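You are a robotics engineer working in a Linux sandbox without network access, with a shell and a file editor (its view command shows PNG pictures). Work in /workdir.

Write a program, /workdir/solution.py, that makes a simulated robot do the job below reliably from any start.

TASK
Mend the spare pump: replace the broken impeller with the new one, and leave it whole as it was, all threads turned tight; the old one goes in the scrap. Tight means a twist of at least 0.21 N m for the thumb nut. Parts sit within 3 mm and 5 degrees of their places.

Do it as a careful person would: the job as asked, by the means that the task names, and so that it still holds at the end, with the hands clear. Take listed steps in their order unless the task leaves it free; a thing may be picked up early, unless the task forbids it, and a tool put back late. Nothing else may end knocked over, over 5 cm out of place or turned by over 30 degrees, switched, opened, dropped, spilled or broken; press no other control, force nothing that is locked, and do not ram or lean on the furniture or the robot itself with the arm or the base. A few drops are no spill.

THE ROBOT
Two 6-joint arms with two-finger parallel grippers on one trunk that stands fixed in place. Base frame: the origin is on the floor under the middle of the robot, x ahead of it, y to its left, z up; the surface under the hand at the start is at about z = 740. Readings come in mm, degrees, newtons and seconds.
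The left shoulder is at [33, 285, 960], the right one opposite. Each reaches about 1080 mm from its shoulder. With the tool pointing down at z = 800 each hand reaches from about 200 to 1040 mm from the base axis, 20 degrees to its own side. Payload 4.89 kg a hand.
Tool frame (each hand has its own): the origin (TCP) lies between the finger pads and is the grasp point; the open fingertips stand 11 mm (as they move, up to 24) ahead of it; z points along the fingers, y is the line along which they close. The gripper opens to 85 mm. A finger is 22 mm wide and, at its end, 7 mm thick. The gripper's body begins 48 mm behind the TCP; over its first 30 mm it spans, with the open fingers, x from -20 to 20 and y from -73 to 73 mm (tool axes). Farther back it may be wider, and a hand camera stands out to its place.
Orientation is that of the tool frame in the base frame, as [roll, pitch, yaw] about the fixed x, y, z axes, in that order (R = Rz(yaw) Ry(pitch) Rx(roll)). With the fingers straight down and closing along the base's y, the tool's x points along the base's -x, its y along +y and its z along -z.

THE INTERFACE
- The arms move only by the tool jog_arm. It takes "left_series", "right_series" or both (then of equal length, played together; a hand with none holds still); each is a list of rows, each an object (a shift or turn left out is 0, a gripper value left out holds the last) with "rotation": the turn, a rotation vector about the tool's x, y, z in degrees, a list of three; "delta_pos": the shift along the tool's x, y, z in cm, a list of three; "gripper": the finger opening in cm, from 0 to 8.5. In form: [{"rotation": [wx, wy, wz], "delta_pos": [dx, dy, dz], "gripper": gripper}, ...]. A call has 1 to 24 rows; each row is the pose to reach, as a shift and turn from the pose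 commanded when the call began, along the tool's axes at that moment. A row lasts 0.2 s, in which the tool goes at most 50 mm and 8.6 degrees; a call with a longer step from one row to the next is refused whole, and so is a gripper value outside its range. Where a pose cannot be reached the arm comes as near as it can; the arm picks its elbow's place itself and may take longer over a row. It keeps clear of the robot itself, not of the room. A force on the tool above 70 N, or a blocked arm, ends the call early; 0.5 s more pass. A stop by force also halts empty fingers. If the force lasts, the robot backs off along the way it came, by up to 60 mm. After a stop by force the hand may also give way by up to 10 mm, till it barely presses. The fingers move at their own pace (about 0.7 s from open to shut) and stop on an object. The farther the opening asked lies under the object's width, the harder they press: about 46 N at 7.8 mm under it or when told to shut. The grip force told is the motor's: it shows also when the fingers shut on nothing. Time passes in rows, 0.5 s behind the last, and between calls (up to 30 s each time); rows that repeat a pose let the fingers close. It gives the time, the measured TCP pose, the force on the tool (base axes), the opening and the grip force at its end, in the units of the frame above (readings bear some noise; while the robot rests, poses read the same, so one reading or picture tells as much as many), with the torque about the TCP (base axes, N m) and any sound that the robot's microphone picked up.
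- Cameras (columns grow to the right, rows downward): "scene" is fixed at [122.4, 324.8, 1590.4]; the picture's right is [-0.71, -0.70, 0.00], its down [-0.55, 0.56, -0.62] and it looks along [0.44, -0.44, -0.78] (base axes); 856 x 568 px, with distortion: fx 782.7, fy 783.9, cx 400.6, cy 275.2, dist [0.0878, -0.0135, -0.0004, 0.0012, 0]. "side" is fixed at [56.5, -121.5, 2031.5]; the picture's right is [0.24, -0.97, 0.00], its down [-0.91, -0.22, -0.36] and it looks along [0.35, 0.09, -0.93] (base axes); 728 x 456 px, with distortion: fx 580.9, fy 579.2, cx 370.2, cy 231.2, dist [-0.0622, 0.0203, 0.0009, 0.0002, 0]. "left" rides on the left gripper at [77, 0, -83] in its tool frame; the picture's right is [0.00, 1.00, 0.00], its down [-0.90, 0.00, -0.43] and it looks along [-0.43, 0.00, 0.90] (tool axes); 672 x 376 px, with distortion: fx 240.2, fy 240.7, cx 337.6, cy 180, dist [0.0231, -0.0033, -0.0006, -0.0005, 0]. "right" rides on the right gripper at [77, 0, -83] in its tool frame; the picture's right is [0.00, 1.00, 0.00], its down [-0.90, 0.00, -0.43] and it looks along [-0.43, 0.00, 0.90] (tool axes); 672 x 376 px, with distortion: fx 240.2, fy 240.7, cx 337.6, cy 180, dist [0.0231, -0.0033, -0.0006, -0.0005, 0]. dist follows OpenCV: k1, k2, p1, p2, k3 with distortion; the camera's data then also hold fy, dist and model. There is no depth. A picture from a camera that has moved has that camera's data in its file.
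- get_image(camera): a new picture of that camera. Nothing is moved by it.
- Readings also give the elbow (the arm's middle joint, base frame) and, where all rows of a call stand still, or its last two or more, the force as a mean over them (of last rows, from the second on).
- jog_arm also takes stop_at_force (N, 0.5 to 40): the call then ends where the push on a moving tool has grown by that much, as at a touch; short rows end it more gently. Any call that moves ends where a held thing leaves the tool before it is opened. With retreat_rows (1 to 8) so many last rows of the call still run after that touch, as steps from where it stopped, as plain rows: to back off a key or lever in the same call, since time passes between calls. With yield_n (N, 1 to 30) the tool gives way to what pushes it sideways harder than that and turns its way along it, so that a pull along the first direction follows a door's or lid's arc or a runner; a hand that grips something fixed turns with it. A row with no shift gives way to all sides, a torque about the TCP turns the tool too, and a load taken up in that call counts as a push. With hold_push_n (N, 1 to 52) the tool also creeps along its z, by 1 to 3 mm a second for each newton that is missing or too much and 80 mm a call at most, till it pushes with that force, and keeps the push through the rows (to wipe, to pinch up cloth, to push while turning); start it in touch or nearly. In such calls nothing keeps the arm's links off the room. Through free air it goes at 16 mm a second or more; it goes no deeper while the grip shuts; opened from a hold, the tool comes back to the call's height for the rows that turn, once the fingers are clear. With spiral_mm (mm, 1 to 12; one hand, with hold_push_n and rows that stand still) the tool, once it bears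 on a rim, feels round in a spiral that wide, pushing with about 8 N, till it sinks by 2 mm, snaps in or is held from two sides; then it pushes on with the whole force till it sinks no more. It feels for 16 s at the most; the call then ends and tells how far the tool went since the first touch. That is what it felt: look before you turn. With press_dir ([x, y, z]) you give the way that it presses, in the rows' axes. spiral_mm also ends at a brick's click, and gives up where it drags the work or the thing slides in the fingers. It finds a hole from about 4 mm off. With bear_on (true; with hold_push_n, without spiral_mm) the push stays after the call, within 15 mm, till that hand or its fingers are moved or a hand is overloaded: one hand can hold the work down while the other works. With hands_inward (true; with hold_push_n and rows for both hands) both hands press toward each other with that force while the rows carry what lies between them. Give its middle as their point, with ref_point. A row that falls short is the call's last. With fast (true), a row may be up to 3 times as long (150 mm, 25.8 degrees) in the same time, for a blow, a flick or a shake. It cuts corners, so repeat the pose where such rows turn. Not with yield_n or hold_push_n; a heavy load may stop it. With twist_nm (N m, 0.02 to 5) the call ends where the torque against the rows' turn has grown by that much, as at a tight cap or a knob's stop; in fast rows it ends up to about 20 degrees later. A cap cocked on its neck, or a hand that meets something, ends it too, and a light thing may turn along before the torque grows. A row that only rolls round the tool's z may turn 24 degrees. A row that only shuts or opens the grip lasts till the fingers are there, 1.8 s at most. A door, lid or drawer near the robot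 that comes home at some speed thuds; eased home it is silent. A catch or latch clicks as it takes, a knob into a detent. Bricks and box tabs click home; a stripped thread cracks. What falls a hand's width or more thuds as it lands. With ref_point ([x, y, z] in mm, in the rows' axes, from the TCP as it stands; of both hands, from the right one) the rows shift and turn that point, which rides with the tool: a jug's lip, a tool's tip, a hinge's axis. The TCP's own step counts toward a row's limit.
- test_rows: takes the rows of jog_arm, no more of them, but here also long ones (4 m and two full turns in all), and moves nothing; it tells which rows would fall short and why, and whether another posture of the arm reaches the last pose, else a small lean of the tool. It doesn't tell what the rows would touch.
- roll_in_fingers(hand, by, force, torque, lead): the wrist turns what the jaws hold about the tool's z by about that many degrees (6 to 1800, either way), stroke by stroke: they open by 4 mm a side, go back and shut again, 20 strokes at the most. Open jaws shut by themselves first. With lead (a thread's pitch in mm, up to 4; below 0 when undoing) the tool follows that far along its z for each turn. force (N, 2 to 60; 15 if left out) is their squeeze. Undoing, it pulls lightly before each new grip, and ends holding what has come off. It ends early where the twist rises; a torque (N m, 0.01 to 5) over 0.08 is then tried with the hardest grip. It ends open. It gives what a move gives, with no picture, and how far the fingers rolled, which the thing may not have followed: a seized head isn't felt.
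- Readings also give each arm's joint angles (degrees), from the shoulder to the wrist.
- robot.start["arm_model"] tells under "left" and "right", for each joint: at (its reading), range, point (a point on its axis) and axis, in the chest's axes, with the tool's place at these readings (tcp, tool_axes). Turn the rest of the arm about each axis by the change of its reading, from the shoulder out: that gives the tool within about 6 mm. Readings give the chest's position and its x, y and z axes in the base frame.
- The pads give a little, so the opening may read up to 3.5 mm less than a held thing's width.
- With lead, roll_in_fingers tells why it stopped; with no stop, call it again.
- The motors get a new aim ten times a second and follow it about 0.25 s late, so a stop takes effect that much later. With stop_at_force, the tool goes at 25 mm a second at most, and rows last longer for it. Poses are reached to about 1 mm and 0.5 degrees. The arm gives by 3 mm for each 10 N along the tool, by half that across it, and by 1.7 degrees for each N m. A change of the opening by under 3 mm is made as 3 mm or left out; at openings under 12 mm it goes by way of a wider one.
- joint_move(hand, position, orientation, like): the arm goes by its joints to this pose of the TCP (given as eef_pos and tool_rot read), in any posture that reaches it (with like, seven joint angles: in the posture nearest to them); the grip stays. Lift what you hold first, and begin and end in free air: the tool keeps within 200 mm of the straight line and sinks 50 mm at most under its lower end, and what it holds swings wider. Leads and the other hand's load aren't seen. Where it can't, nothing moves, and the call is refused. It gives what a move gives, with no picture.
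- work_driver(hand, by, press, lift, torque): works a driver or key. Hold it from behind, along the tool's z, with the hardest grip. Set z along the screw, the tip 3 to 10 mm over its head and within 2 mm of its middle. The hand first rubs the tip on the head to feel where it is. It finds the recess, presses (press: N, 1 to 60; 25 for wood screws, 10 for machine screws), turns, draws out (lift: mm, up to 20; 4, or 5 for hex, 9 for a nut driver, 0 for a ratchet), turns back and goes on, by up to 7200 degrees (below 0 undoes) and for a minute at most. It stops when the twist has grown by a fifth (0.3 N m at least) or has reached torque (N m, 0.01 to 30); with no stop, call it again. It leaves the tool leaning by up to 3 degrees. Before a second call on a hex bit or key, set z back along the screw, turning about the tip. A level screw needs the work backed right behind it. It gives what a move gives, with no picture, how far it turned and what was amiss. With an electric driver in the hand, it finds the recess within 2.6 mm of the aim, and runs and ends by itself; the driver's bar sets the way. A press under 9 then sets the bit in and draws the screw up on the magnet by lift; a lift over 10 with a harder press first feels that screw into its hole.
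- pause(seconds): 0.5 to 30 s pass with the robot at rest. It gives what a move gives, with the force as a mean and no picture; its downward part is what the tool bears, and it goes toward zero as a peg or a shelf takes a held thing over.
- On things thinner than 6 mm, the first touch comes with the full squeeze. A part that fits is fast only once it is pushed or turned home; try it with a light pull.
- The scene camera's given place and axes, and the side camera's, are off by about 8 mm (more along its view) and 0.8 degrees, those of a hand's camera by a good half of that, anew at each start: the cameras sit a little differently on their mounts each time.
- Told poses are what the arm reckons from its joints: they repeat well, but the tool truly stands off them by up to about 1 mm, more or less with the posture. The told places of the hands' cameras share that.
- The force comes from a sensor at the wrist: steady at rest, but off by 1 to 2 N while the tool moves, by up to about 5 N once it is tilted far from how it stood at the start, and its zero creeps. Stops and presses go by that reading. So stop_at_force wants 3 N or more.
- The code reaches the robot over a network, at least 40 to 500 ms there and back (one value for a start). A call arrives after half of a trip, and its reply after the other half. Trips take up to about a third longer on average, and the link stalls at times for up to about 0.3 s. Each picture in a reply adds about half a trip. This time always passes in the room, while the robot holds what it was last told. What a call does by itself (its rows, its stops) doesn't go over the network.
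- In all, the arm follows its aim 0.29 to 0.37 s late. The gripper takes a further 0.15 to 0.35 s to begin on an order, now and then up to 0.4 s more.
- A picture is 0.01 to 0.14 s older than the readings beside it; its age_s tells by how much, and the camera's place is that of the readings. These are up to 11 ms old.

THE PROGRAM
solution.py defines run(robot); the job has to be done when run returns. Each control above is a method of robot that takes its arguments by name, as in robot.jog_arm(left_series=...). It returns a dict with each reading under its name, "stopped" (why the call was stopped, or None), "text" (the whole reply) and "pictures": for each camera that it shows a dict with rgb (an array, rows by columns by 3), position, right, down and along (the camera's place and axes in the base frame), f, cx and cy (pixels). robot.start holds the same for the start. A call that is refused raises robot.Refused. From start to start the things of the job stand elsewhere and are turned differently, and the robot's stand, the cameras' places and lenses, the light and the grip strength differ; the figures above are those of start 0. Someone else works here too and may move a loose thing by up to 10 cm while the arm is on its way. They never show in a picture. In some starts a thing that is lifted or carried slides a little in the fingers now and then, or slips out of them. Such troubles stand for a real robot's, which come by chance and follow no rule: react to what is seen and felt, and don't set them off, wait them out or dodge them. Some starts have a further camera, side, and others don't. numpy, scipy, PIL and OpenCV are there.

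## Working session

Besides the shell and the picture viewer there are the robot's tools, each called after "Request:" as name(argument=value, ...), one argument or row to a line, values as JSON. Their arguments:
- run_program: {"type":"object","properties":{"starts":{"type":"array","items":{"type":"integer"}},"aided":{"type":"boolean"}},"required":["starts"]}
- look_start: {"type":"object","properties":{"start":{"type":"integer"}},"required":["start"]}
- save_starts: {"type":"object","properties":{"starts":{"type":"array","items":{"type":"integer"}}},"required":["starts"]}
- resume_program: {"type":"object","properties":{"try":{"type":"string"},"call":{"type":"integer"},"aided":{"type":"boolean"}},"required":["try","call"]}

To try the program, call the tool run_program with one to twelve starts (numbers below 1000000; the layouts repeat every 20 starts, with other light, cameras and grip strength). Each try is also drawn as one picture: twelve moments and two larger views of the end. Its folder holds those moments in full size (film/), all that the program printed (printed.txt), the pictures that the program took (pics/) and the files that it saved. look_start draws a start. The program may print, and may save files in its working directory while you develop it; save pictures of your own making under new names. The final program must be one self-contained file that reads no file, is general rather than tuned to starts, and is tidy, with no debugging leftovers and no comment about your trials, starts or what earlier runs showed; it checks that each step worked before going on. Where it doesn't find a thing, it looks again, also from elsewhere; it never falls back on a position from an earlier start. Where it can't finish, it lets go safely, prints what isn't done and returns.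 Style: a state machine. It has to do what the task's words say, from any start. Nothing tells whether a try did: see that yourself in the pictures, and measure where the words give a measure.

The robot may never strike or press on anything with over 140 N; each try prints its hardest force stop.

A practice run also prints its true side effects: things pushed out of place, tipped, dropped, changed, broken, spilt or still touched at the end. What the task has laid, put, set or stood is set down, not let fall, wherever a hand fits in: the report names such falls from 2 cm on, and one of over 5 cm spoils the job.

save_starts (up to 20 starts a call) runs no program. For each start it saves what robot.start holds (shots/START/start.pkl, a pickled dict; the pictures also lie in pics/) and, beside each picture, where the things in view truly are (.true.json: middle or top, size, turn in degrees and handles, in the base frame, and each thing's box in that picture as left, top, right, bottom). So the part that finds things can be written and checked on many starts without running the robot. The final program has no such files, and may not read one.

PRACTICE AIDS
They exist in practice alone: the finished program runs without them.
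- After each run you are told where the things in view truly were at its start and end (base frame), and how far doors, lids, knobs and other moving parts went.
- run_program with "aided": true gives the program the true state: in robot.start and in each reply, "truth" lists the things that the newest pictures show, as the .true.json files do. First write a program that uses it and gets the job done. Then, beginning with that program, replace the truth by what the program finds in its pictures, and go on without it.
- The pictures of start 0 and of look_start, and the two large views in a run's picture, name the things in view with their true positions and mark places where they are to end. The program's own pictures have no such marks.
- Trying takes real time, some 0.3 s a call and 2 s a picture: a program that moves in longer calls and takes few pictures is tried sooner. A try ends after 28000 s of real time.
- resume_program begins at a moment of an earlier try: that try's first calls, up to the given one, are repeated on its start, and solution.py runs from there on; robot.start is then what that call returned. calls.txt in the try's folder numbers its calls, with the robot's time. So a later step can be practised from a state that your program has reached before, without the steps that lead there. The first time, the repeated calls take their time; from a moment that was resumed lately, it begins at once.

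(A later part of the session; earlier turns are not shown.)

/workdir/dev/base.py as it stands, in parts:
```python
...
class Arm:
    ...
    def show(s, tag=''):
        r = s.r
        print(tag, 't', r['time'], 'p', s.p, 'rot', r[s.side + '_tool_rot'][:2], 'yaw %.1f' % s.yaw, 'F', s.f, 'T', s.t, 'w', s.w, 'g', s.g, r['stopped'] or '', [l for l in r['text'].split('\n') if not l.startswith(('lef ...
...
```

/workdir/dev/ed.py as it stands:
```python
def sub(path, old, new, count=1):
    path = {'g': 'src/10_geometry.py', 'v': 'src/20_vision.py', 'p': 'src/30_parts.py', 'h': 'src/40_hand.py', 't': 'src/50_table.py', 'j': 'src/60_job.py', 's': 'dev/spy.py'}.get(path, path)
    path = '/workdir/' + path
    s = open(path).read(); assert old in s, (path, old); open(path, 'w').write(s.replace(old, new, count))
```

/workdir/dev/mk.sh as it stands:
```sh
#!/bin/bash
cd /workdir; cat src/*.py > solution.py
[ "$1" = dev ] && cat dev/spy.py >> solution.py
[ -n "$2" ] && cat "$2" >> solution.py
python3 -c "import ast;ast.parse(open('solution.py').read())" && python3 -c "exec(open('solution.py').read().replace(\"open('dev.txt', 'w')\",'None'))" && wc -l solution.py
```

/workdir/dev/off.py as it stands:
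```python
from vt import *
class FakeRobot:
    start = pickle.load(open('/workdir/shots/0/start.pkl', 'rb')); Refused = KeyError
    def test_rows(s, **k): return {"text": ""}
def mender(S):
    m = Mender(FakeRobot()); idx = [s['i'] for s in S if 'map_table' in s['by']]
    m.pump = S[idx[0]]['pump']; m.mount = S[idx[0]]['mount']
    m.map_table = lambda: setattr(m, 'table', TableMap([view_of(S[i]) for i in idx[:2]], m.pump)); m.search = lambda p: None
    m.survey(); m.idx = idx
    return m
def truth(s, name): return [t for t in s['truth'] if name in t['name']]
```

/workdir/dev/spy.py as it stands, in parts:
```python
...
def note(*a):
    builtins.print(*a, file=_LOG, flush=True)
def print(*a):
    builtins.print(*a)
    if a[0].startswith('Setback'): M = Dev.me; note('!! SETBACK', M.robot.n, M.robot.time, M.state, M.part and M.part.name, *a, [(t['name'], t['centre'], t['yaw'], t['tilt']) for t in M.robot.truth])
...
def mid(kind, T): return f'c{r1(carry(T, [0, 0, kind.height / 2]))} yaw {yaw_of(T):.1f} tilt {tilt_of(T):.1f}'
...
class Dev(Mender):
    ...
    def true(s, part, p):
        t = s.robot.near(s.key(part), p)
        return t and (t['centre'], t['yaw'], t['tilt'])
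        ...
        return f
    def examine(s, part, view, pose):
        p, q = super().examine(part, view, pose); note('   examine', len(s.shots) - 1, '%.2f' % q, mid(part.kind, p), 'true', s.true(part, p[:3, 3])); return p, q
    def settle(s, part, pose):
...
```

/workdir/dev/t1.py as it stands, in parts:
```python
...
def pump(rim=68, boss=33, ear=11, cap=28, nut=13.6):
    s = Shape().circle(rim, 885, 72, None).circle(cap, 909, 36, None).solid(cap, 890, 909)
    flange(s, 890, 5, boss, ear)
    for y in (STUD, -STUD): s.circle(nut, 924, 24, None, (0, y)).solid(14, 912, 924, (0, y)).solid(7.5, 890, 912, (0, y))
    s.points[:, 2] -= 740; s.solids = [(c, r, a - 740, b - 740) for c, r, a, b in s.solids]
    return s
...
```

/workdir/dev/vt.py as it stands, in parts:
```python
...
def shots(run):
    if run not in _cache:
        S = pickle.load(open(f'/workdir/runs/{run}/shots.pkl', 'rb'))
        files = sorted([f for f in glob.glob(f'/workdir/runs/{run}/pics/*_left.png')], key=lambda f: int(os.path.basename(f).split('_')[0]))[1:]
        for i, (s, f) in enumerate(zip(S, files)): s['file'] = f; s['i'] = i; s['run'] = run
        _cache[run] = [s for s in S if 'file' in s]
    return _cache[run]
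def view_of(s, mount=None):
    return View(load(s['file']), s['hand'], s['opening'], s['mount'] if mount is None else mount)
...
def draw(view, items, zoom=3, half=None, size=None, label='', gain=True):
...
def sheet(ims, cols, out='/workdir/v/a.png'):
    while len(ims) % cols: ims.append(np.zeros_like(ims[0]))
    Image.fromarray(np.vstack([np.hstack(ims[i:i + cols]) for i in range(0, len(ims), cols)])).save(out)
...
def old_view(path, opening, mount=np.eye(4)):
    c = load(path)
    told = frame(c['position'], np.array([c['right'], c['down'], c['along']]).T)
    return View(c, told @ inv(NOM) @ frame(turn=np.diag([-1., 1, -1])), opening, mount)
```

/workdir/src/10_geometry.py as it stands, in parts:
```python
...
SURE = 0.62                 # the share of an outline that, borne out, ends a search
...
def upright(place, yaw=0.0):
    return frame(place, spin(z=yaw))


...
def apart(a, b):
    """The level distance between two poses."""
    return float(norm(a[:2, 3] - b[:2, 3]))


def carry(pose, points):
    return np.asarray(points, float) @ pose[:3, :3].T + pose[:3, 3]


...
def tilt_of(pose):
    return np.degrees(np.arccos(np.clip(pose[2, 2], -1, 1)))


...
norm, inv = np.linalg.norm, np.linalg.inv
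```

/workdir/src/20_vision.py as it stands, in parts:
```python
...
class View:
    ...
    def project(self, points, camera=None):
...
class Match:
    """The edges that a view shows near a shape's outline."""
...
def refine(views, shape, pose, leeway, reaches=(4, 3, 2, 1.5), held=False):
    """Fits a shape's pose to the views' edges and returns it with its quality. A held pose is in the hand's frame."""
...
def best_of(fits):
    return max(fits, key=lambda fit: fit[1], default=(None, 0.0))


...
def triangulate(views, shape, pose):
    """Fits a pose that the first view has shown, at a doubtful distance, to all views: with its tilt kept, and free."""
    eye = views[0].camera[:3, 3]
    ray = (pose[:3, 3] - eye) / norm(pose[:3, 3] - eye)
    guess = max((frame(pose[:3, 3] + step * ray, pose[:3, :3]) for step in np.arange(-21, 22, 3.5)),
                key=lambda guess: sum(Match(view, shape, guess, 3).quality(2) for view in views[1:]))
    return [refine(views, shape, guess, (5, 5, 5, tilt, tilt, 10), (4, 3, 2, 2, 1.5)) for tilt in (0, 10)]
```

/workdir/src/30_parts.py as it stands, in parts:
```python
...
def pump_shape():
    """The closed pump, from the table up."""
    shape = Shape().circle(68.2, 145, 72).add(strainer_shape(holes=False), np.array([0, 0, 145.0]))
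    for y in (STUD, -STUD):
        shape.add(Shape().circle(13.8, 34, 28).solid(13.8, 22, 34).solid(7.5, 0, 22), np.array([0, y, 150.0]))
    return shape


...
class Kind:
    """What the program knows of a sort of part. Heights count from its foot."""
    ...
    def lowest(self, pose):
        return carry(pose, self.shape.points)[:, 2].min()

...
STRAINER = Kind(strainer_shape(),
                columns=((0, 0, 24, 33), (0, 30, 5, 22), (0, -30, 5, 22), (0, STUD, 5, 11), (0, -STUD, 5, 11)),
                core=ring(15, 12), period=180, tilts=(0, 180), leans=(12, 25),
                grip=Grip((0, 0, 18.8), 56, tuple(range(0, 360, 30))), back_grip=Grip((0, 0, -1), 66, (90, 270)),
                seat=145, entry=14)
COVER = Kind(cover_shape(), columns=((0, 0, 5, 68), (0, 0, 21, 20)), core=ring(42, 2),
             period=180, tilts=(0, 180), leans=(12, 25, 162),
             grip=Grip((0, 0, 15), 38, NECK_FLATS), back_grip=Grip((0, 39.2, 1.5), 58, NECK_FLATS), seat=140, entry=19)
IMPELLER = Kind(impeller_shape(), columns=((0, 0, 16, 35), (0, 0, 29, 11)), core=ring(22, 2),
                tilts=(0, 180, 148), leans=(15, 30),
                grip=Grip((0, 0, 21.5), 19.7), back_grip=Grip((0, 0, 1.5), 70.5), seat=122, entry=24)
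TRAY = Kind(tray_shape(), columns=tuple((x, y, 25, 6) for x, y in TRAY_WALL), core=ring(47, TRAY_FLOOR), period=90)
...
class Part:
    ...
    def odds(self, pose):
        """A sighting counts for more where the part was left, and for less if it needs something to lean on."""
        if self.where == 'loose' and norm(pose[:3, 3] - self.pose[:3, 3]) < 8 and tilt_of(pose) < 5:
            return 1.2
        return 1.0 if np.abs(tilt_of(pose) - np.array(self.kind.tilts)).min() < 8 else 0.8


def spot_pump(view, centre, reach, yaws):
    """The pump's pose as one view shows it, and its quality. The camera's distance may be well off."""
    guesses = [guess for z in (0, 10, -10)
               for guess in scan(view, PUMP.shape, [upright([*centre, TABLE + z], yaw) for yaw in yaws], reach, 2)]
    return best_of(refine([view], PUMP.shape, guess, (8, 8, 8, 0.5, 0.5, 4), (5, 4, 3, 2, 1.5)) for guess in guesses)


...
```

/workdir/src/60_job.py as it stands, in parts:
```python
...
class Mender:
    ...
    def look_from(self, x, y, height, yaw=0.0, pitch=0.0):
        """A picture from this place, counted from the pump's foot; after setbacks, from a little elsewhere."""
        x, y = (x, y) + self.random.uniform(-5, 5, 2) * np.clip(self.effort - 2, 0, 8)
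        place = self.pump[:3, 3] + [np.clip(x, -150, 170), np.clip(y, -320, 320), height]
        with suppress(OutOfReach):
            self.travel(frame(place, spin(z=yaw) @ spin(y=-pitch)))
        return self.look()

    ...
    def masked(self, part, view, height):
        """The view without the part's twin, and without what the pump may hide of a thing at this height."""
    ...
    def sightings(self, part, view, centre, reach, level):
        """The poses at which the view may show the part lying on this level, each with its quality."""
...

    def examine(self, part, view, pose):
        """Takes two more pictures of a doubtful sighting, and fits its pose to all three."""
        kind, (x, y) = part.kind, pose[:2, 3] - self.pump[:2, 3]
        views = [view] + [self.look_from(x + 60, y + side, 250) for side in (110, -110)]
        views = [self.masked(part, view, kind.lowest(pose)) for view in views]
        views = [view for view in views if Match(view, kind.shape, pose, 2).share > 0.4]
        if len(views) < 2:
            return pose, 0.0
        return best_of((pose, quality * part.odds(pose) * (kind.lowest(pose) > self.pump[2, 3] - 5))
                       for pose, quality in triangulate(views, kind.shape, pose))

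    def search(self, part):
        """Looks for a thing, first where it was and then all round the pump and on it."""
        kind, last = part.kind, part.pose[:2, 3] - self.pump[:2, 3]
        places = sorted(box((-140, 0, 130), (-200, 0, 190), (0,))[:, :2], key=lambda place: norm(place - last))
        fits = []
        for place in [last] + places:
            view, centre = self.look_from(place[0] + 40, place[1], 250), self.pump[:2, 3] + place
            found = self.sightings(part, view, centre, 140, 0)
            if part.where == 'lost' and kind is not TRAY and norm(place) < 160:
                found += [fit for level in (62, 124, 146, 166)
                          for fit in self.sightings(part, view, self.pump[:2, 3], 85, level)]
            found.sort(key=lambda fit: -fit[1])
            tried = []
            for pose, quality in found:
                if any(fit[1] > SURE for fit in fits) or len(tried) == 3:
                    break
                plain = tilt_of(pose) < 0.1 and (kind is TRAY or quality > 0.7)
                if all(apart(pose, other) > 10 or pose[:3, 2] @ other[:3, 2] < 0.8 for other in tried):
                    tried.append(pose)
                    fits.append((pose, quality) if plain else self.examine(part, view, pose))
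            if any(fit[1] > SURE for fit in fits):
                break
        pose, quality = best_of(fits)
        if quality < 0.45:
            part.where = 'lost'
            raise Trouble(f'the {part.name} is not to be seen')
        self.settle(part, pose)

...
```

```bash
cd /workdir/dev; cat > t19.py <<'E'
from off import *
S = shots('033_start118'); m = mender(S); part = m.parts[2]; part.where = 'lost'; m.part = part
m.parts[0].pose = upright([309,-110.7,741.4]); m.parts[1].pose = upright([460,169.5,741.4])
P='/workdir/runs/032_start118/pics/%03d_left.png'
ims=[]
for trio in ((164,167,169),(187,190,192),(228,231,233)):
    vs=[old_view(P%i, 70, m.mount) for i in trio]
    found=[]
    for level in (0,62,124,146,166):
        f=m.sightings(part, vs[0], m.pump[:2,3], 85 if level else 140, level)
        found+= [(p,q,level) for p,q in f]
    found.sort(key=lambda f:-f[1])
    print(trio, 'seat quality', [round(refine([v],STRAINER.shape,part.seat,(1,1,2,0,0,1))[1],2) for v in vs])
    for p,q,l in found[:5]:
        r=triangulate([m.masked(part,v,STRAINER.lowest(p)) for v in vs],STRAINER.shape,p)
        print('  ',l,'%.2f'%q,show(p),'->',[('%.2f'%b,show(a)) for a,b in r])
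    p=found[0][0]
    for v in vs: ims.append(draw(v,[(STRAINER.shape,part.seat)],size=260,half=110,label='seat'))
    r=best_of(triangulate(vs,STRAINER.shape,p))
    for v in vs: ims.append(draw(v,[(STRAINER.shape,r[0])],size=260,half=110,label='best %.2f tilt %d'%(r[1],tilt_of(r[0]))))
sheet(ims,6)
E
python3 t19.py
```

```text
(164, 167, 169) seat quality [0.74, 0.71, 0.76]
   124 0.77 [420.1, 10.1, 891.3] yaw 0.1 tilt 178.2 -> [('0.62', '[420.0, 10.4, 892.2] yaw -0.0 tilt 178.2'), ('0.63', '[420.2, 10.3, 892.2] yaw 0.0 tilt 179.6')]
   146 0.75 [420.0, 10.3, 886.9] yaw -0.0 tilt 1.6 -> [('0.71', '[420.0, 10.4, 887.2] yaw -0.1 tilt 1.6'), ('0.72', '[420.1, 10.4, 887.0] yaw 0.0 tilt 0.3')]
   146 0.75 [420.2, 10.3, 886.7] yaw -0.0 tilt 1.7 -> [('0.66', '[420.2, 10.5, 886.7] yaw -0.1 tilt 1.7'), ('0.72', '[420.1, 10.5, 887.0] yaw 0.0 tilt 0.2')]
   124 0.44 [420.7, 8.4, 886.6] yaw 1.2 tilt 16.3 -> [('0.35', '[420.7, 8.5, 887.1] yaw 1.3 tilt 16.3'), ('0.62', '[420.4, 10.2, 886.9] yaw 0.1 tilt 4.0')]
   0 0.39 [553.6, -21.6, 769.5] yaw 63.0 tilt 24.0 -> [('0.13', '[564.7, -23.8, 754.6] yaw 62.7 tilt 24.0'), ('0.17', '[564.2, -23.9, 755.1] yaw 63.2 tilt 23.7')]
(187, 190, 192) seat quality [0.77, 0.73, 0.76]
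   124 0.78 [420.8, 9.7, 891.2] yaw 0.1 tilt 178.7 -> [('0.61', '[420.7, 10.0, 892.2] yaw 0.1 tilt 178.7'), ('0.62', '[420.8, 9.8, 892.1] yaw 0.1 tilt 179.5')]
   146 0.78 [420.7, 9.8, 886.5] yaw -0.1 tilt 2.0 -> [('0.64', '[420.7, 10.0, 886.9] yaw -0.1 tilt 2.0'), ('0.73', '[420.8, 10.0, 887.1] yaw 0.1 tilt 0.7')]
   146 0.77 [420.9, 10.0, 886.2] yaw -0.1 tilt 1.7 -> [('0.64', '[420.8, 10.1, 886.8] yaw -0.2 tilt 1.7'), ('0.73', '[420.8, 10.0, 887.1] yaw 0.1 tilt 0.7')]
   124 0.43 [421.5, 11.4, 886.0] yaw 179.0 tilt 17.8 -> [('0.38', '[421.3, 10.4, 886.8] yaw 179.4 tilt 17.8'), ('0.59', '[421.0, 10.1, 886.4] yaw 179.8 tilt 5.3')]
   124 0.39 [420.6, 10.4, 879.2] yaw -0.3 tilt 8.3 -> [('0.39', '[420.7, 10.4, 883.4] yaw -0.1 tilt 8.3'), ('0.69', '[420.8, 9.8, 886.9] yaw 0.2 tilt 0.8')]
(228, 231, 233) seat quality [0.76, 0.72, 0.79]
   146 0.77 [421.0, 10.5, 886.7] yaw -0.2 tilt 0.9 -> [('0.67', '[420.9, 10.6, 886.8] yaw -0.2 tilt 0.9'), ('0.74', '[420.8, 10.6, 886.9] yaw 0.0 tilt 0.2')]
   146 0.77 [420.8, 10.2, 886.9] yaw 0.0 tilt 2.7 -> [('0.74', '[420.7, 10.4, 887.0] yaw -0.0 tilt 2.7'), ('0.74', '[420.8, 10.6, 886.9] yaw 0.0 tilt 0.2')]
   124 0.75 [421.0, 10.5, 886.2] yaw 179.7 tilt 1.7 -> [('0.66', '[420.9, 10.5, 886.8] yaw 179.6 tilt 1.7'), ('0.74', '[420.8, 10.6, 886.9] yaw -180.0 tilt 0.2')]
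   124 0.71 [421.0, 10.3, 891.5] yaw 0.0 tilt 179.9 -> [('0.68', '[420.8, 10.5, 892.1] yaw -0.0 tilt 179.9'), ('0.67', '[420.9, 10.4, 892.0] yaw 0.0 tilt 178.9')]
   124 0.41 [421.8, 8.2, 885.8] yaw 1.9 tilt 21.9 -> [('0.37', '[421.3, 8.4, 887.6] yaw 1.9 tilt 21.9'), ('0.38', '[421.5, 8.7, 886.8] yaw 1.3 tilt 20.9')]
```

```bash
cd /workdir/dev; cat ed.py; cat > t20.py <<'E'
from off import *
import collections
n=collections.Counter()
for d in sorted(glob.glob('/workdir/runs/*/shots.pkl')):
    run=d.split('/')[-2]
    try: S=shots(run)
    except Exception as e: continue
    if not S or 'by' not in S[0]: continue
    k=[s for s in S if 'examine' in s['by']]
    if k: print(run, len(k)//2, 'truth' if k[0]['truth'] else '-', 'parts' in k[0], dict(collections.Counter(s['part'] for s in k[::2])))
E
python3 t20.py; nproc
```

```text
def sub(path, old, new, count=1):
    path = {'g': 'src/10_geometry.py', 'v': 'src/20_vision.py', 'p': 'src/30_parts.py', 'h': 'src/40_hand.py', 't': 'src/50_table.py', 'j': 'src/60_job.py', 's': 'dev/spy.py'}.get(path, path)
    path = '/workdir/' + path
    s = open(path).read(); assert old in s, (path, old); open(path, 'w').write(s.replace(old, new, count))
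023_start10 3 truth True {'right thumb nut': 3}
023_start12 8 truth True {'right thumb nut': 7, 'left thumb nut': 1}
023_start5 6 truth True {'right thumb nut': 5, 'left thumb nut': 1}
023_start8 76 truth True {'new impeller': 1, 'right thumb nut': 1, 'left thumb nut': 74}
025_start20 1 truth True {'left thumb nut': 1}
025_start21 2 truth True {'broken impeller': 2}
025_start22 2 truth True {None: 2}
025_start23 8 truth True {'broken impeller': 8}
025_start25 3 truth True {'right thumb nut': 3}
025_start27 1 truth True {'strainer': 1}
025_start28 11 truth True {'broken impeller': 10, 'cover': 1}
025_start33 12 truth True {'right thumb nut': 2, 'broken impeller': 2, 'left thumb nut': 8}
026_start21 5 truth True {'left thumb nut': 1, 'right thumb nut': 1, 'strainer': 1, 'cover': 1, 'broken impeller': 1}
026_start24 8 truth True {'left thumb nut': 1, 'right thumb nut': 1, 'strainer': 1, 'cover': 4, 'broken impeller': 1}
026_start26 6 truth True {'left thumb nut': 1, 'right thumb nut': 1, 'strainer': 1, 'cover': 2, 'broken impeller': 1}
026_start29 5 truth True {'left thumb nut': 1, 'right thumb nut': 1, 'strainer': 1, 'cover': 1, 'broken impeller': 1}
027_start22 36 truth True {None: 2, 'left thumb nut': 34}
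027_start24 39 truth True {'left thumb nut': 39}
027_start30 18 truth True {'left thumb nut': 1, 'right thumb nut': 3, 'strainer': 12, 'cover': 2}
2
```

```bash
cd /workdir/dev; cmp ../src/60_job.py ../old/src_032/60_job.py && echo unchanged; python3 - <<'E'
from ed import sub
sub('j', '''    def examine(self, part, view, pose):
        """Takes two more pictures of a doubtful sighting, and fits its pose to all three."""
        kind, (x, y) = part.kind, pose[:2, 3] - self.pump[:2, 3]
        views = [view] + [self.look_from(x + 60, y + side, 250) for side in (110, -110)]
        views = [self.masked(part, view, kind.lowest(pose)) for view in views]
        views = [view for view in views if Match(view, kind.shape, pose, 2).share > 0.4]
        if len(views) < 2:
            return pose, 0.0
        return best_of((pose, quality * part.odds(pose) * (kind.lowest(pose) > self.pump[2, 3] - 5))
                       for pose, quality in triangulate(views, kind.shape, pose))
''', '''    def sunk(self, part, pose):
        """Whether the part at this pose would reach into the table, the casing's floor or the cover."""
        covered = any(other.kind is COVER and other.where == 'seat' for other in self.parts if other is not part)
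        points = carry(inv(self.pump) @ pose, part.kind.shape.points)
        radii = norm(points[:, :2], axis=1)
        floor = np.where((radii > 22) & (radii < 55), COVER.seat + 5 if covered else IMPELLER.seat, 0)
        return np.any(points[:, 2] < floor - 5)

    def examine(self, part, view, poses):
        """Takes two more pictures of a doubtful sighting, and picks the one of its poses that fits all three best."""
        kind, (x, y), fits = part.kind, poses[0][:2, 3] - self.pump[:2, 3], []
        views = [view] + [self.look_from(x + 60, y + side, 250) for side in (110, -110)]
        for pose in poses:
            useful = [self.masked(part, view, kind.lowest(pose)) for view in views]
            useful = [view for view in useful if Match(view, kind.shape, pose, 2).share > 0.4]
            if len(useful) > 1:
                fits += triangulate(useful, kind.shape, pose)
        return best_of((pose, quality * part.odds(pose)) for pose, quality in fits if not self.sunk(part, pose))
''')
sub('j', '''            found.sort(key=lambda fit: -fit[1])
            tried = []
            for pose, quality in found:
                if any(fit[1] > SURE for fit in fits) or len(tried) == 3:
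                    break
                plain = tilt_of(pose) < 0.1 and (kind is TRAY or quality > 0.7)
                if all(apart(pose, other) > 10 or pose[:3, 2] @ other[:3, 2] < 0.8 for other in tried):
                    tried.append(pose)
                    fits.append((pose, quality) if plain else self.examine(part, view, pose))
            if any(fit[1] > SURE for fit in fits):
                break
''', '''            for rivals in by_place(view, kind, found)[:3]:
                pose, quality = rivals[0]
                plain = tilt_of(pose) < 0.1 and (kind is TRAY or quality > 0.7)
                fits.append(rivals[0] if plain else self.examine(part, view, [pose for pose, _ in rivals[:6]]))
                if fits[-1][1] > SURE:
                    break
            if best_of(fits)[1] > SURE:
                break
''')
sub('p', '''def spot_pump(''', '''def by_place(view, kind, fits):
    """Groups the fits that explain the same spot of the picture. The best come first."""
    groups = []
    for fit in sorted(fits, key=lambda fit: -fit[1]):
        spot = view.project(carry(fit[0], [0, 0, kind.height / 2]))
        group = next((group for place, group in groups if norm(place - spot) < 12), None)
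        if group is None:
            groups.append((spot, [fit]))
        else:
            group.append(fit)
    return [group for _, group in groups]


def spot_pump(''')
sub('s', '''    def examine(s, part, view, pose):
        p, q = super().examine(part, view, pose); note('   examine', len(s.shots) - 1, '%.2f' % q, mid(part.kind, p), 'true', s.true(part, p[:3, 3])); return p, q''',
'''    def examine(s, part, view, poses):
        p, q = super().examine(part, view, poses); note('   examine', len(s.shots) - 1, len(poses), '%.2f' % q, p is not None and (mid(part.kind, p), 'true', s.true(part, p[:3, 3]))); return p, q''')
E
cat > t21.py <<'E'
from off import *
runs = sys.argv[1:]
def true_of(s, part):
    key = 'nut' if 'nut' in part.name else part.name
    return [t for t in s['truth'] if key in t['name']]
for run in runs:
    S = shots(run); m = mender(S); done = {}
    for i, s in enumerate(S[:-2]):
        if not (s['by'][:2] == ['look_from', 'search'] and 'examine' in S[i + 1]['by'] and s['part']): continue
        for p in m.parts + [m.tray]: p.pose, p.where = s['parts'][p.name]
        part = next(p for p in m.parts if p.name == s['part']); m.part = part; kind = part.kind
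        if done.get(part.name, 0) >= 4: continue
        done[part.name] = done.get(part.name, 0) + 1
        vs = [view_of(x) for x in S[i:i + 3]]
        centre = s['hand'][:2, 3] - [40, 0]; place = centre - m.pump[:2, 3]
        found = m.sightings(part, vs[0], centre, 140, 0)
        if part.where == 'lost' and norm(place) < 160:
            found += [f for l in (62, 124, 146, 166) for f in m.sightings(part, vs[0], m.pump[:2, 3], 85, l)]
        if not found: continue
        rivals = [p for p, q in by_place(vs[0], kind, found)[0]]
        out = []
        for poses in (rivals[:1], rivals[:6]):
            it = iter(vs[1:]); m.look_from = lambda *a: next(it)
            t0 = time.process_time(); p, q = m.examine(part, vs[0], poses); dt = time.process_time() - t0
            if p is None: out.append('none'.ljust(34)); continue
            c = carry(p, [0, 0, kind.height / 2]); T = [t for x in S[i:i + 3] for t in true_of(x, part)]
            t = min(T, key=lambda t: norm(t['centre'] - c)) if T else None
            out.append(('q %.2f tilt %3d' % (q, tilt_of(p)) + (' /%3d err %5.1f' % (t['tilt'], norm(t['centre'] - c)) if t else ' no truth')).ljust(34))
        print(run, i, part.name[:9].ljust(9), len(rivals), '|', *out, '%.1fs' % dt, flush=True)
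E
(timeout 550 python3 t21.py 023_start10 023_start12 023_start5 025_start20 025_start21 025_start23 025_start25 025_start27 025_start28 025_start33 > /tmp/a.txt 2>&1 &
timeout 550 python3 t21.py 026_start21 026_start24 026_start26 026_start29 027_start30 027_start22 > /tmp/b.txt 2>&1; wait); cat /tmp/a.txt /tmp/b.txt
```

```text
unchanged
023_start10 51 right thu 2 | q 0.57 tilt  77 / 75 err   1.5     q 0.57 tilt  77 / 75 err   1.5     0.2s
023_start10 55 right thu 4 | q 0.71 tilt  71 / 75 err   1.7     q 0.71 tilt  71 / 75 err   1.7     0.3s
023_start10 64 right thu 5 | q 0.67 tilt  73 / 75 err   1.8     q 0.67 tilt  73 / 75 err   1.8     0.4s
023_start12 60 right thu 14 | q 0.80 tilt 179 /180 err   1.6     q 0.80 tilt 179 /180 err   1.6     0.5s
023_start12 69 right thu 3 | q 0.63 tilt  74 / 75 err   1.4     q 0.63 tilt  74 / 75 err   1.4     0.2s
023_start12 76 right thu 2 | q 0.69 tilt  74 / 75 err   0.6     q 0.69 tilt  74 / 75 err   0.6     0.2s
023_start12 82 right thu 3 | q 0.74 tilt  73 / 75 err   1.4     q 0.74 tilt  73 / 75 err   1.4     0.3s
023_start12 104 left thum 5 | q 0.81 tilt 179 no truth           q 0.81 tilt 179 no truth           0.4s
023_start5 55 right thu 2 | q 0.67 tilt  74 / 75 err   1.8     q 0.67 tilt  74 / 75 err   1.8     0.2s
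023_start5 59 right thu 2 | q 0.47 tilt  74 / 75 err   5.5     q 0.51 tilt  95 / 75 err   1.2     0.2s
023_start5 66 right thu 3 | q 0.72 tilt  74 / 75 err   4.7     q 0.72 tilt  74 / 75 err   4.7     0.2s
023_start5 79 left thum 2 | q 0.76 tilt 179 /180 err   2.9     q 0.76 tilt 179 /180 err   2.9     0.2s
025_start20 49 left thum 2 | q 0.66 tilt  75 / 75 err   2.4     q 0.66 tilt  75 / 75 err   2.4     0.2s
025_start21 30 broken im 9 | q 0.85 tilt   0 /  0 err   2.6     q 0.85 tilt   0 /  0 err   2.6     0.4s
025_start21 54 broken im 7 | q 0.83 tilt   0 /  0 err   2.4     q 0.83 tilt   0 /  0 err   2.4     0.4s
025_start23 30 broken im 5 | q 0.74 tilt   0 /  0 err   1.8     q 0.74 tilt   0 /  0 err   1.8     0.4s
025_start23 37 broken im 4 | q 0.75 tilt   0 /  0 err   1.8     q 0.75 tilt   0 /  0 err   1.8     0.3s
025_start23 44 broken im 4 | q 0.74 tilt   0 /  0 err   1.8     q 0.74 tilt   0 /  0 err   1.9     0.3s
025_start23 77 broken im 8 | q 0.75 tilt   0 /  0 err   2.2     q 0.75 tilt   0 /  0 err   2.2     0.4s
025_start25 45 right thu 2 | q 0.57 tilt  75 / 75 err   3.2     q 0.57 tilt  75 / 75 err   3.2     0.2s
025_start25 50 right thu 1 | q 0.64 tilt  75 / 75 err   2.2     q 0.64 tilt  75 / 75 err   2.2     0.1s
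025_start27 21 strainer  5 | q 0.71 tilt   0 /  0 err   1.1     q 0.71 tilt   0 /  0 err   1.1     0.4s
025_start28 33 broken im 4 | q 0.72 tilt   0 /  0 err   2.2     q 0.72 tilt   0 /  0 err   2.2     0.3s
025_start28 36 broken im 7 | q 0.74 tilt   0 /  0 err   1.8     q 0.75 tilt   0 /  0 err   2.0     0.4s
025_start28 43 broken im 5 | q 0.73 tilt   0 /  0 err   2.4     q 0.73 tilt   0 /  0 err   2.4     0.4s
025_start28 59 cover     3 | q 0.76 tilt   0 /  0 err   0.2     q 0.76 tilt   0 /  0 err   0.2     0.3s
025_start28 78 broken im 6 | q 0.74 tilt   0 /  0 err   1.4     q 0.74 tilt   0 /  0 err   1.4     0.4s
025_start33 17 right thu 1 | none                               none                               0.1s
025_start33 20 right thu 2 | q 0.77 tilt 179 /180 err   3.1     q 0.77 tilt 179 /180 err   3.1     0.1s
025_start33 39 broken im 6 | q 0.76 tilt   0 /  0 err   3.4     q 0.76 tilt   0 /  0 err   3.4     0.4s
025_start33 64 left thum 1 | none                               none                               0.1s
025_start33 69 left thum 3 | q 0.55 tilt  73 / 75 err   5.4     q 0.55 tilt  73 / 75 err   5.4     0.2s
025_start33 77 left thum 3 | none                               q 0.17 tilt  35 /  0 err 276.2     0.2s
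025_start33 96 broken im 5 | q 0.75 tilt   0 /  0 err   3.5     q 0.75 tilt   0 /  0 err   3.5     0.4s
026_start21 13 left thum 9 | q 0.64 tilt   0 /  0 err   1.5     q 0.64 tilt   0 /  0 err   1.5     0.5s
026_start21 22 right thu 7 | q 0.69 tilt   0 /  0 err   1.4     q 0.70 tilt   0 /  0 err   1.4     0.5s
026_start21 31 strainer  6 | q 0.70 tilt   0 /  0 err   1.5     q 0.70 tilt   0 /  0 err   1.5     0.5s
026_start21 40 cover     3 | q 0.67 tilt   0 /  0 err   1.4     q 0.67 tilt   0 /  0 err   1.4     0.2s
026_start21 48 broken im 18 | q 0.79 tilt   2 /  3 err   2.5     q 0.79 tilt   2 /  3 err   2.5     0.4s
026_start24 13 left thum 13 | q 0.64 tilt   1 /  0 err   1.4     q 0.64 tilt   1 /  0 err   1.4     0.5s
026_start24 22 right thu 13 | q 0.72 tilt   0 /  0 err   1.6     q 0.74 tilt   0 /  0 err   1.6     0.4s
026_start24 31 strainer  7 | q 0.69 tilt   0 /  0 err   1.2     q 0.69 tilt   0 /  0 err   1.2     0.5s
026_start24 40 cover     6 | q 0.74 tilt   0 /  0 err   1.0     q 0.74 tilt   0 /  0 err   1.0     0.5s
026_start24 45 cover     6 | q 0.61 tilt 179 /  0 err  15.9     q 0.61 tilt 179 /  0 err  15.9     0.5s
026_start24 50 cover     7 | q 0.65 tilt   0 /  0 err   0.7     q 0.65 tilt   0 /  0 err   0.7     0.5s
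026_start24 58 broken im 17 | q 0.75 tilt   4 /  5 err   1.3     q 0.75 tilt   4 /  5 err   1.3     0.4s
026_start26 13 left thum 12 | q 0.66 tilt   1 /  0 err   2.0     q 0.66 tilt   1 /  0 err   2.0     0.5s
026_start26 22 right thu 10 | q 0.69 tilt   2 /  0 err   2.5     q 0.70 tilt   1 /  0 err   2.6     0.4s
026_start26 31 strainer  6 | q 0.71 tilt   0 /  0 err   2.1     q 0.71 tilt   0 /  0 err   2.1     0.5s
026_start26 40 cover     6 | q 0.67 tilt   0 /  0 err   1.7     q 0.67 tilt   0 /  0 err   1.7     0.5s
026_start26 45 cover     6 | q 0.70 tilt   0 /  0 err   1.5     q 0.70 tilt   0 /  0 err   1.5     0.5s
026_start26 53 broken im 18 | q 0.81 tilt   4 /  5 err   2.9     q 0.81 tilt   4 /  5 err   3.0     0.4s
026_start29 13 left thum 11 | q 0.73 tilt   0 /  0 err   1.3     q 0.73 tilt   0 /  0 err   1.3     0.4s
026_start29 22 right thu 14 | q 0.74 tilt   1 /  0 err   1.3     q 0.74 tilt   0 /  0 err   1.3     0.4s
026_start29 31 strainer  10 | q 0.78 tilt   0 /  0 err   1.3     q 0.79 tilt   0 /  0 err   1.2     0.5s
026_start29 40 cover     5 | q 0.78 tilt   0 /  0 err   0.7     q 0.78 tilt   0 /  0 err   0.7     0.4s
026_start29 48 broken im 18 | q 0.82 tilt   0 /  0 err   2.6     q 0.83 tilt   0 /  0 err   2.7     0.4s
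027_start30 13 left thum 11 | q 0.66 tilt   0 /  0 err   2.2     q 0.68 tilt   0 /  0 err   2.3     0.4s
027_start30 27 right thu 1 | q 0.11 tilt 113 /  0 err 404.1     q 0.11 tilt 113 /  0 err 404.1     0.1s
027_start30 30 right thu 4 | q 0.57 tilt  91 / 90 err   1.1     q 0.57 tilt  91 / 90 err   1.1     0.3s
027_start30 33 right thu 1 | q 0.42 tilt  90 /  0 err 293.9     q 0.42 tilt  90 /  0 err 293.9     0.1s
027_start30 46 strainer  8 | q 0.45 tilt   9 / 19 err   2.6     q 0.45 tilt   9 / 19 err   2.6     0.5s
027_start30 51 strainer  3 | none                               q 0.29 tilt   7 / 19 err   5.4     0.2s
027_start30 58 strainer  1 | q 0.64 tilt  17 / 19 err   2.8     q 0.64 tilt  17 / 19 err   2.8     0.1s
027_start30 66 strainer  2 | q 0.39 tilt 179 / 19 err 194.8     q 0.39 tilt 179 / 19 err 194.8     0.1s
027_start30 89 cover     4 | q 0.66 tilt  19 / 19 err   1.4     q 0.66 tilt  19 / 19 err   1.4     0.3s
027_start30 95 cover     4 | q 0.66 tilt  16 / 18 err   1.5     q 0.66 tilt  16 / 18 err   1.5     0.3s
027_start22 23 left thum 4 | q 0.28 tilt  37 no truth           q 0.38 tilt  34 no truth           0.3s
027_start22 35 left thum 3 | none                               q 0.40 tilt 177 no truth           0.2s
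027_start22 45 left thum 1 | q 0.21 tilt   9 no truth           q 0.21 tilt   9 no truth           0.1s
027_start22 48 left thum 1 | none                               none                               0.1s
```

```bash
cd /workdir/dev; grep -v '^      \.' ../runs/026_start24/dev.txt | awk '/cover/' | head -30 | cut -c1-230; cat > t22.py <<'E'
from off import *
S = shots('026_start24'); m = mender(S); i = 45; s = S[i]
for p in m.parts + [m.tray]: p.pose, p.where = s['parts'][p.name]
part = m.parts[3]; m.part = part; kind = part.kind
vs = [view_of(x) for x in S[i:i + 3]]
print(part.where, show(part.seat), [x['by'][:3] for x in S[i:i+4]], [t for t in s['truth'] if 'cover' in t['name']])
found = m.sightings(part, vs[0], s['hand'][:2, 3] - [40, 0], 140, 0) + [f for l in (62, 124, 146, 166) for f in m.sightings(part, vs[0], m.pump[:2, 3], 85, l)]
ims = []
for g in by_place(vs[0], kind, found):
    print('group')
    for p, q in g:
        r = triangulate([m.masked(part, v, kind.lowest(p)) for v in vs], kind.shape, p)
        print('  %.2f' % q, show(p), [('%.2f' % b, show(a), m.sunk(part, a)) for a, b in r])
p, q = refine(vs, kind.shape, part.seat, (1, 1, 4, 0, 0, 1)); print(show(p), q)
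sheet([draw(v, [(kind.shape, p)], size=400, half=150) for v in vs], 3)
E
python3 t22.py
```

```text
   pump [469.8, 60.0, 740.3] yaw 0.3 tilt 0.0 mount [1.6, -0.1, -5.3] [-0.06  0.21 -0.28] true {'name': 'pump cover', 'centre': [470.0, 60.0, 890.0], 'size': [136.0, 136.0, 21.0], 'yaw': -90.0, 'tilt': 0, 'foot_top_z': [880.0, 901
!! SETBACK 60 132.2 lay_down left thumb nut Setback: the part left the fingers. [('new impeller', [468.0, 265.0, 754.0], -158.0, 0), ('pump cover', [470.0, 60.0, 890.0], -90.0, 0), ('intake strainer', [470.0, 60.0, 897.0], -90.0, 
60 132.2 recover left thumb nut
!! SETBACK 124 284.5 lay_down right thumb nut Setback: the part left the fingers. [('new impeller', [468.0, 265.0, 754.0], -158.0, 0), ('pump cover', [470.0, 60.0, 891.0], -90.0, 0), ('intake strainer', [470.0, 60.0, 897.0], -90.0
124 284.5 recover right thumb nut
!! SETBACK 167 368.7 lay_down strainer Setback: the part left the fingers. [('new impeller', [468.0, 265.0, 754.0], -158.0, 0), ('pump cover', [470.0, 60.0, 891.0], -90.0, 0), ('intake strainer', [470.0, 60.0, 897.0], -90.0, 0), (
167 368.7 recover strainer
196 424.3 approach cover
203 433.9 grasp cover
206 439.1 lift cover
207 441.8 lay_down cover
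!! SETBACK 210 444.9 lay_down cover Setback: the part left the fingers. [('new impeller', [468.0, 265.0, 754.0], -158.0, 0), ('pump cover', [470.0, 61.0, 891.0], -90.0, 0), ('intake strainer', [295.0, -28.0, 752.0], -90.0, 0), ('t
210 444.9 recover cover
212 447.7 locate cover
   sight 40 cover level 124 3.6s [0.66, 0.46, 0.44, 0.38] c[469.6, 60.1, 874.6] yaw 0.3 tilt 179.1
   sight 40 cover level 146 3.4s [0.8] c[469.8, 60.2, 890.8] yaw -0.0 tilt 0.2
   found cover seat c[469.8, 60.0, 891.6] yaw 0.3 tilt 0.0 true ([470.0, 61.0, 891.0], -90.0, 0)
218 468.6 approach cover
!! SETBACK 222 472.8 approach cover Setback: there is no room for the cover. [('new impeller', [468.0, 265.0, 754.0], -158.0, 0), ('pump cover', [470.0, 61.0, 891.0], -90.0, 0), ('intake strainer', [295.0, -28.0, 752.0], -90.0, 0)
222 472.8 recover cover
224 475.9 locate cover
   sight 45 cover level 124 3.6s [0.72, 0.5, 0.43, 0.42] c[469.4, 60.3, 874.2] yaw 0.3 tilt 179.5
   sight 45 cover level 146 3.6s [0.46] c[465.2, 62.4, 893.7] yaw 3.2 tilt 4.0
   sight 50 cover level 124 3.5s [0.69, 0.45, 0.43, 0.37] c[469.6, 60.4, 874.7] yaw 0.2 tilt 179.5
   sight 50 cover level 146 3.6s [0.84, 0.49] c[469.7, 60.5, 890.7] yaw 0.1 tilt 0.2
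   found cover seat c[469.8, 60.0, 891.3] yaw 0.3 tilt 0.0 true ([470.0, 61.0, 891.0], -90.0, 0)
240 523.8 approach cover
246 532.0 grasp cover
249 537.5 lift cover
250 540.2 lay_down cover
lost [469.8, 60.0, 880.3] yaw 0.3 tilt 0.0 [['look_from', 'search', 'locate'], ['look_from', 'examine', 'examine'], ['look_from', 'examine', 'examine'], ['look_from', 'examine', 'examine']] [{'name': 'pump cover', 'centre': [470.0, 61.0, 891.0], 'size': [136.0, 136.0, 21.0], 'yaw': -90.0, 'tilt': 0, 'foot_top_z': [880.0, 901.0]}]
group
  0.72 [469.3, 60.2, 884.7] yaw 0.3 tilt 179.5 [('0.61', '[469.2, 60.2, 885.6] yaw 0.2 tilt 179.5', np.False_), ('0.60', '[469.4, 60.5, 885.6] yaw 0.1 tilt 179.9', np.False_)]
  0.46 [465.9, 62.0, 883.2] yaw 3.2 tilt 4.0 [('0.43', '[467.3, 61.9, 880.6] yaw 2.7 tilt 4.0', np.False_), ('0.41', '[466.2, 61.5, 881.0] yaw 4.0 tilt 5.1', np.False_)]
  0.42 [466.4, 61.6, 878.7] yaw 168.7 tilt 10.0 [('0.21', '[466.5, 61.5, 878.7] yaw 169.3 tilt 10.0', np.False_), ('0.31', '[467.2, 60.9, 878.5] yaw 170.1 tilt 7.0', np.False_)]
  0.40 [465.8, 57.0, 886.5] yaw 4.6 tilt 167.7 [('0.30', '[465.7, 57.0, 886.0] yaw 4.9 tilt 167.7', np.False_), ('0.29', '[466.0, 57.4, 885.3] yaw 4.5 tilt 169.6', np.False_)]
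  0.40 [466.3, 59.2, 879.1] yaw 11.1 tilt 9.8 [('0.24', '[466.2, 59.2, 879.3] yaw 11.2 tilt 9.8', np.False_), ('0.27', '[467.1, 59.9, 878.8] yaw 9.8 tilt 6.8', np.False_)]
  0.34 [473.1, 60.8, 890.8] yaw -176.1 tilt 167.1 [('0.33', '[473.4, 61.0, 890.8] yaw -175.7 tilt 167.1', np.False_), ('0.35', '[472.4, 60.8, 890.1] yaw -176.7 tilt 170.6', np.False_)]
[469.4, 60.5, 880.8] yaw 0.2 tilt 0.0 0.7441801884728034
```

View /workdir/v/a.png

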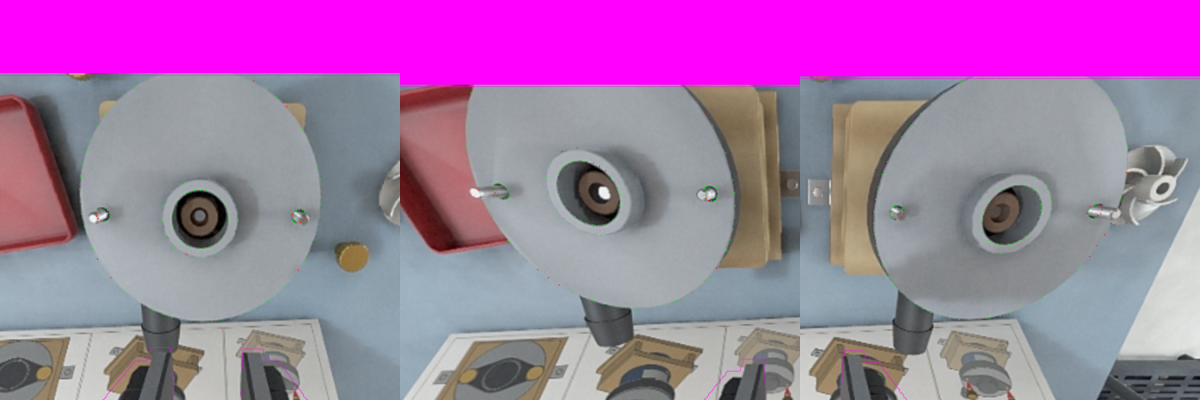

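```bash
cd /workdir/dev; python3 - <<'E'
from ed import sub
sub('j', '''                found += [fit for level in (62, 124, 146, 166)
                          for fit in self.sightings(part, view, self.pump[:2, 3], 85, level)]
''', '''                found += [fit for level in LEDGES for fit in self.sightings(part, view, self.pump[:2, 3], 85, level)]
''')
sub('p', '''PUMP = Kind(pump_shape(), columns=((0, 0, 184, 72),), core=None, period=180)
''', '''PUMP = Kind(pump_shape(), columns=((0, 0, 184, 72),), core=None, period=180)
LEDGES = (62, IMPELLER.seat, COVER.seat, STRAINER.seat, 166)    # heights at which a part can lie on stand or pump
''')
E
sed -i 's/(62, 124, 146, 166)/LEDGES/' t21.py; cp /tmp/a.txt /tmp/a0.txt; cp /tmp/b.txt /tmp/b0.txt
cat > t23.py <<'E'
from off import *
S = shots('033_start118'); m = mender(S); del m.search; part = m.parts[2]; m.part = part
for n, p in zip(m.parts, ([309,-110.7,741.4], [460,169.5,741.4])): n.pose, n.where = upright(p), 'loose'
P='/workdir/runs/032_start118/pics/%03d_left.png'
for trio in ((164,167,169),(187,190,192),(228,231,233)):
    it = iter([old_view(P%i, 70, m.mount) for i in trio]); m.look_from = lambda *a: next(it)
    part.where, part.pose = 'lost', part.seat; t = time.process_time(); m.search(part); print(trio, part.where, show(part.pose), '%.1fs' % (time.process_time() - t))
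E
python3 t23.py
(timeout 500 python3 t21.py 023_start10 023_start12 023_start5 025_start20 025_start21 025_start23 025_start25 025_start27 025_start28 025_start33 > /tmp/a.txt 2>&1 &
timeout 500 python3 t21.py 026_start21 026_start24 026_start26 026_start29 027_start30 027_start22 > /tmp/b.txt 2>&1; wait)
python3 - <<'E'
import re
def rows(fs): return {tuple(l.split()[:2]): l.rstrip() for f in fs for l in open(f)}
a, b = rows(['/tmp/a0.txt','/tmp/b0.txt']), rows(['/tmp/a.txt','/tmp/b.txt'])
print(len(a), len(b))
def last(l):
    m = re.findall(r'q ([\d.]+) tilt +(\d+)(?: / *(\d+) err +([\d.]+))?', l); return m[-1] if m else None
for k in b:
    x, y = last(a.get(k, '')), last(b[k])
    bad = y and y[2] and float(y[0]) > .45 and (abs(int(y[1]) - int(y[2])) > 8 or float(y[3]) > 6)
    if bad or not x or not y or abs(float(x[0]) - float(y[0])) > .03 or abs(int(x[1]) - int(y[1])) > 3: print('BAD' if bad else '   ', k, x, y)
E
```

```text
(164, 167, 169) seat [420.3, 9.5, 887.0] yaw 0.0 tilt 0.0 13.3s
(187, 190, 192) seat [420.3, 9.5, 887.1] yaw 0.0 tilt 0.0 12.8s
(228, 231, 233) seat [420.3, 9.5, 886.9] yaw 0.0 tilt 0.0 13.7s
71 70
BAD ('023_start5', '59') ('0.51', '95', '75', '1.2') ('0.51', '95', '75', '1.2')
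    ('025_start33', '17') None None
    ('025_start33', '64') None None
    ('026_start24', '45') ('0.61', '179', '0', '15.9') ('0.75', '0', '0', '0.9')
    ('026_start29', '22') ('0.74', '0', '0', '1.3') ('0.77', '1', '0', '1.3')
    ('027_start30', '46') ('0.45', '9', '19', '2.6') ('0.51', '15', '19', '2.0')
    ('027_start30', '51') ('0.29', '7', '19', '5.4') ('0.56', '19', '19', '2.1')
```

```bash
cd /workdir; cat dev/chaos2.py; dev/mk.sh dev dev/chaos2.py
```

```text
_drops = {}
def CHAOS(m, rows):
    key = (m.part.name, m.goal)
    if m.state in ('lay_down', 'scrap') and apart(m.left.aim, m.pump) < 70 and key not in _drops and len(rows) > 1:
        _drops[key] = 1; m.effort = 0
        return True
1576 solution.py
```

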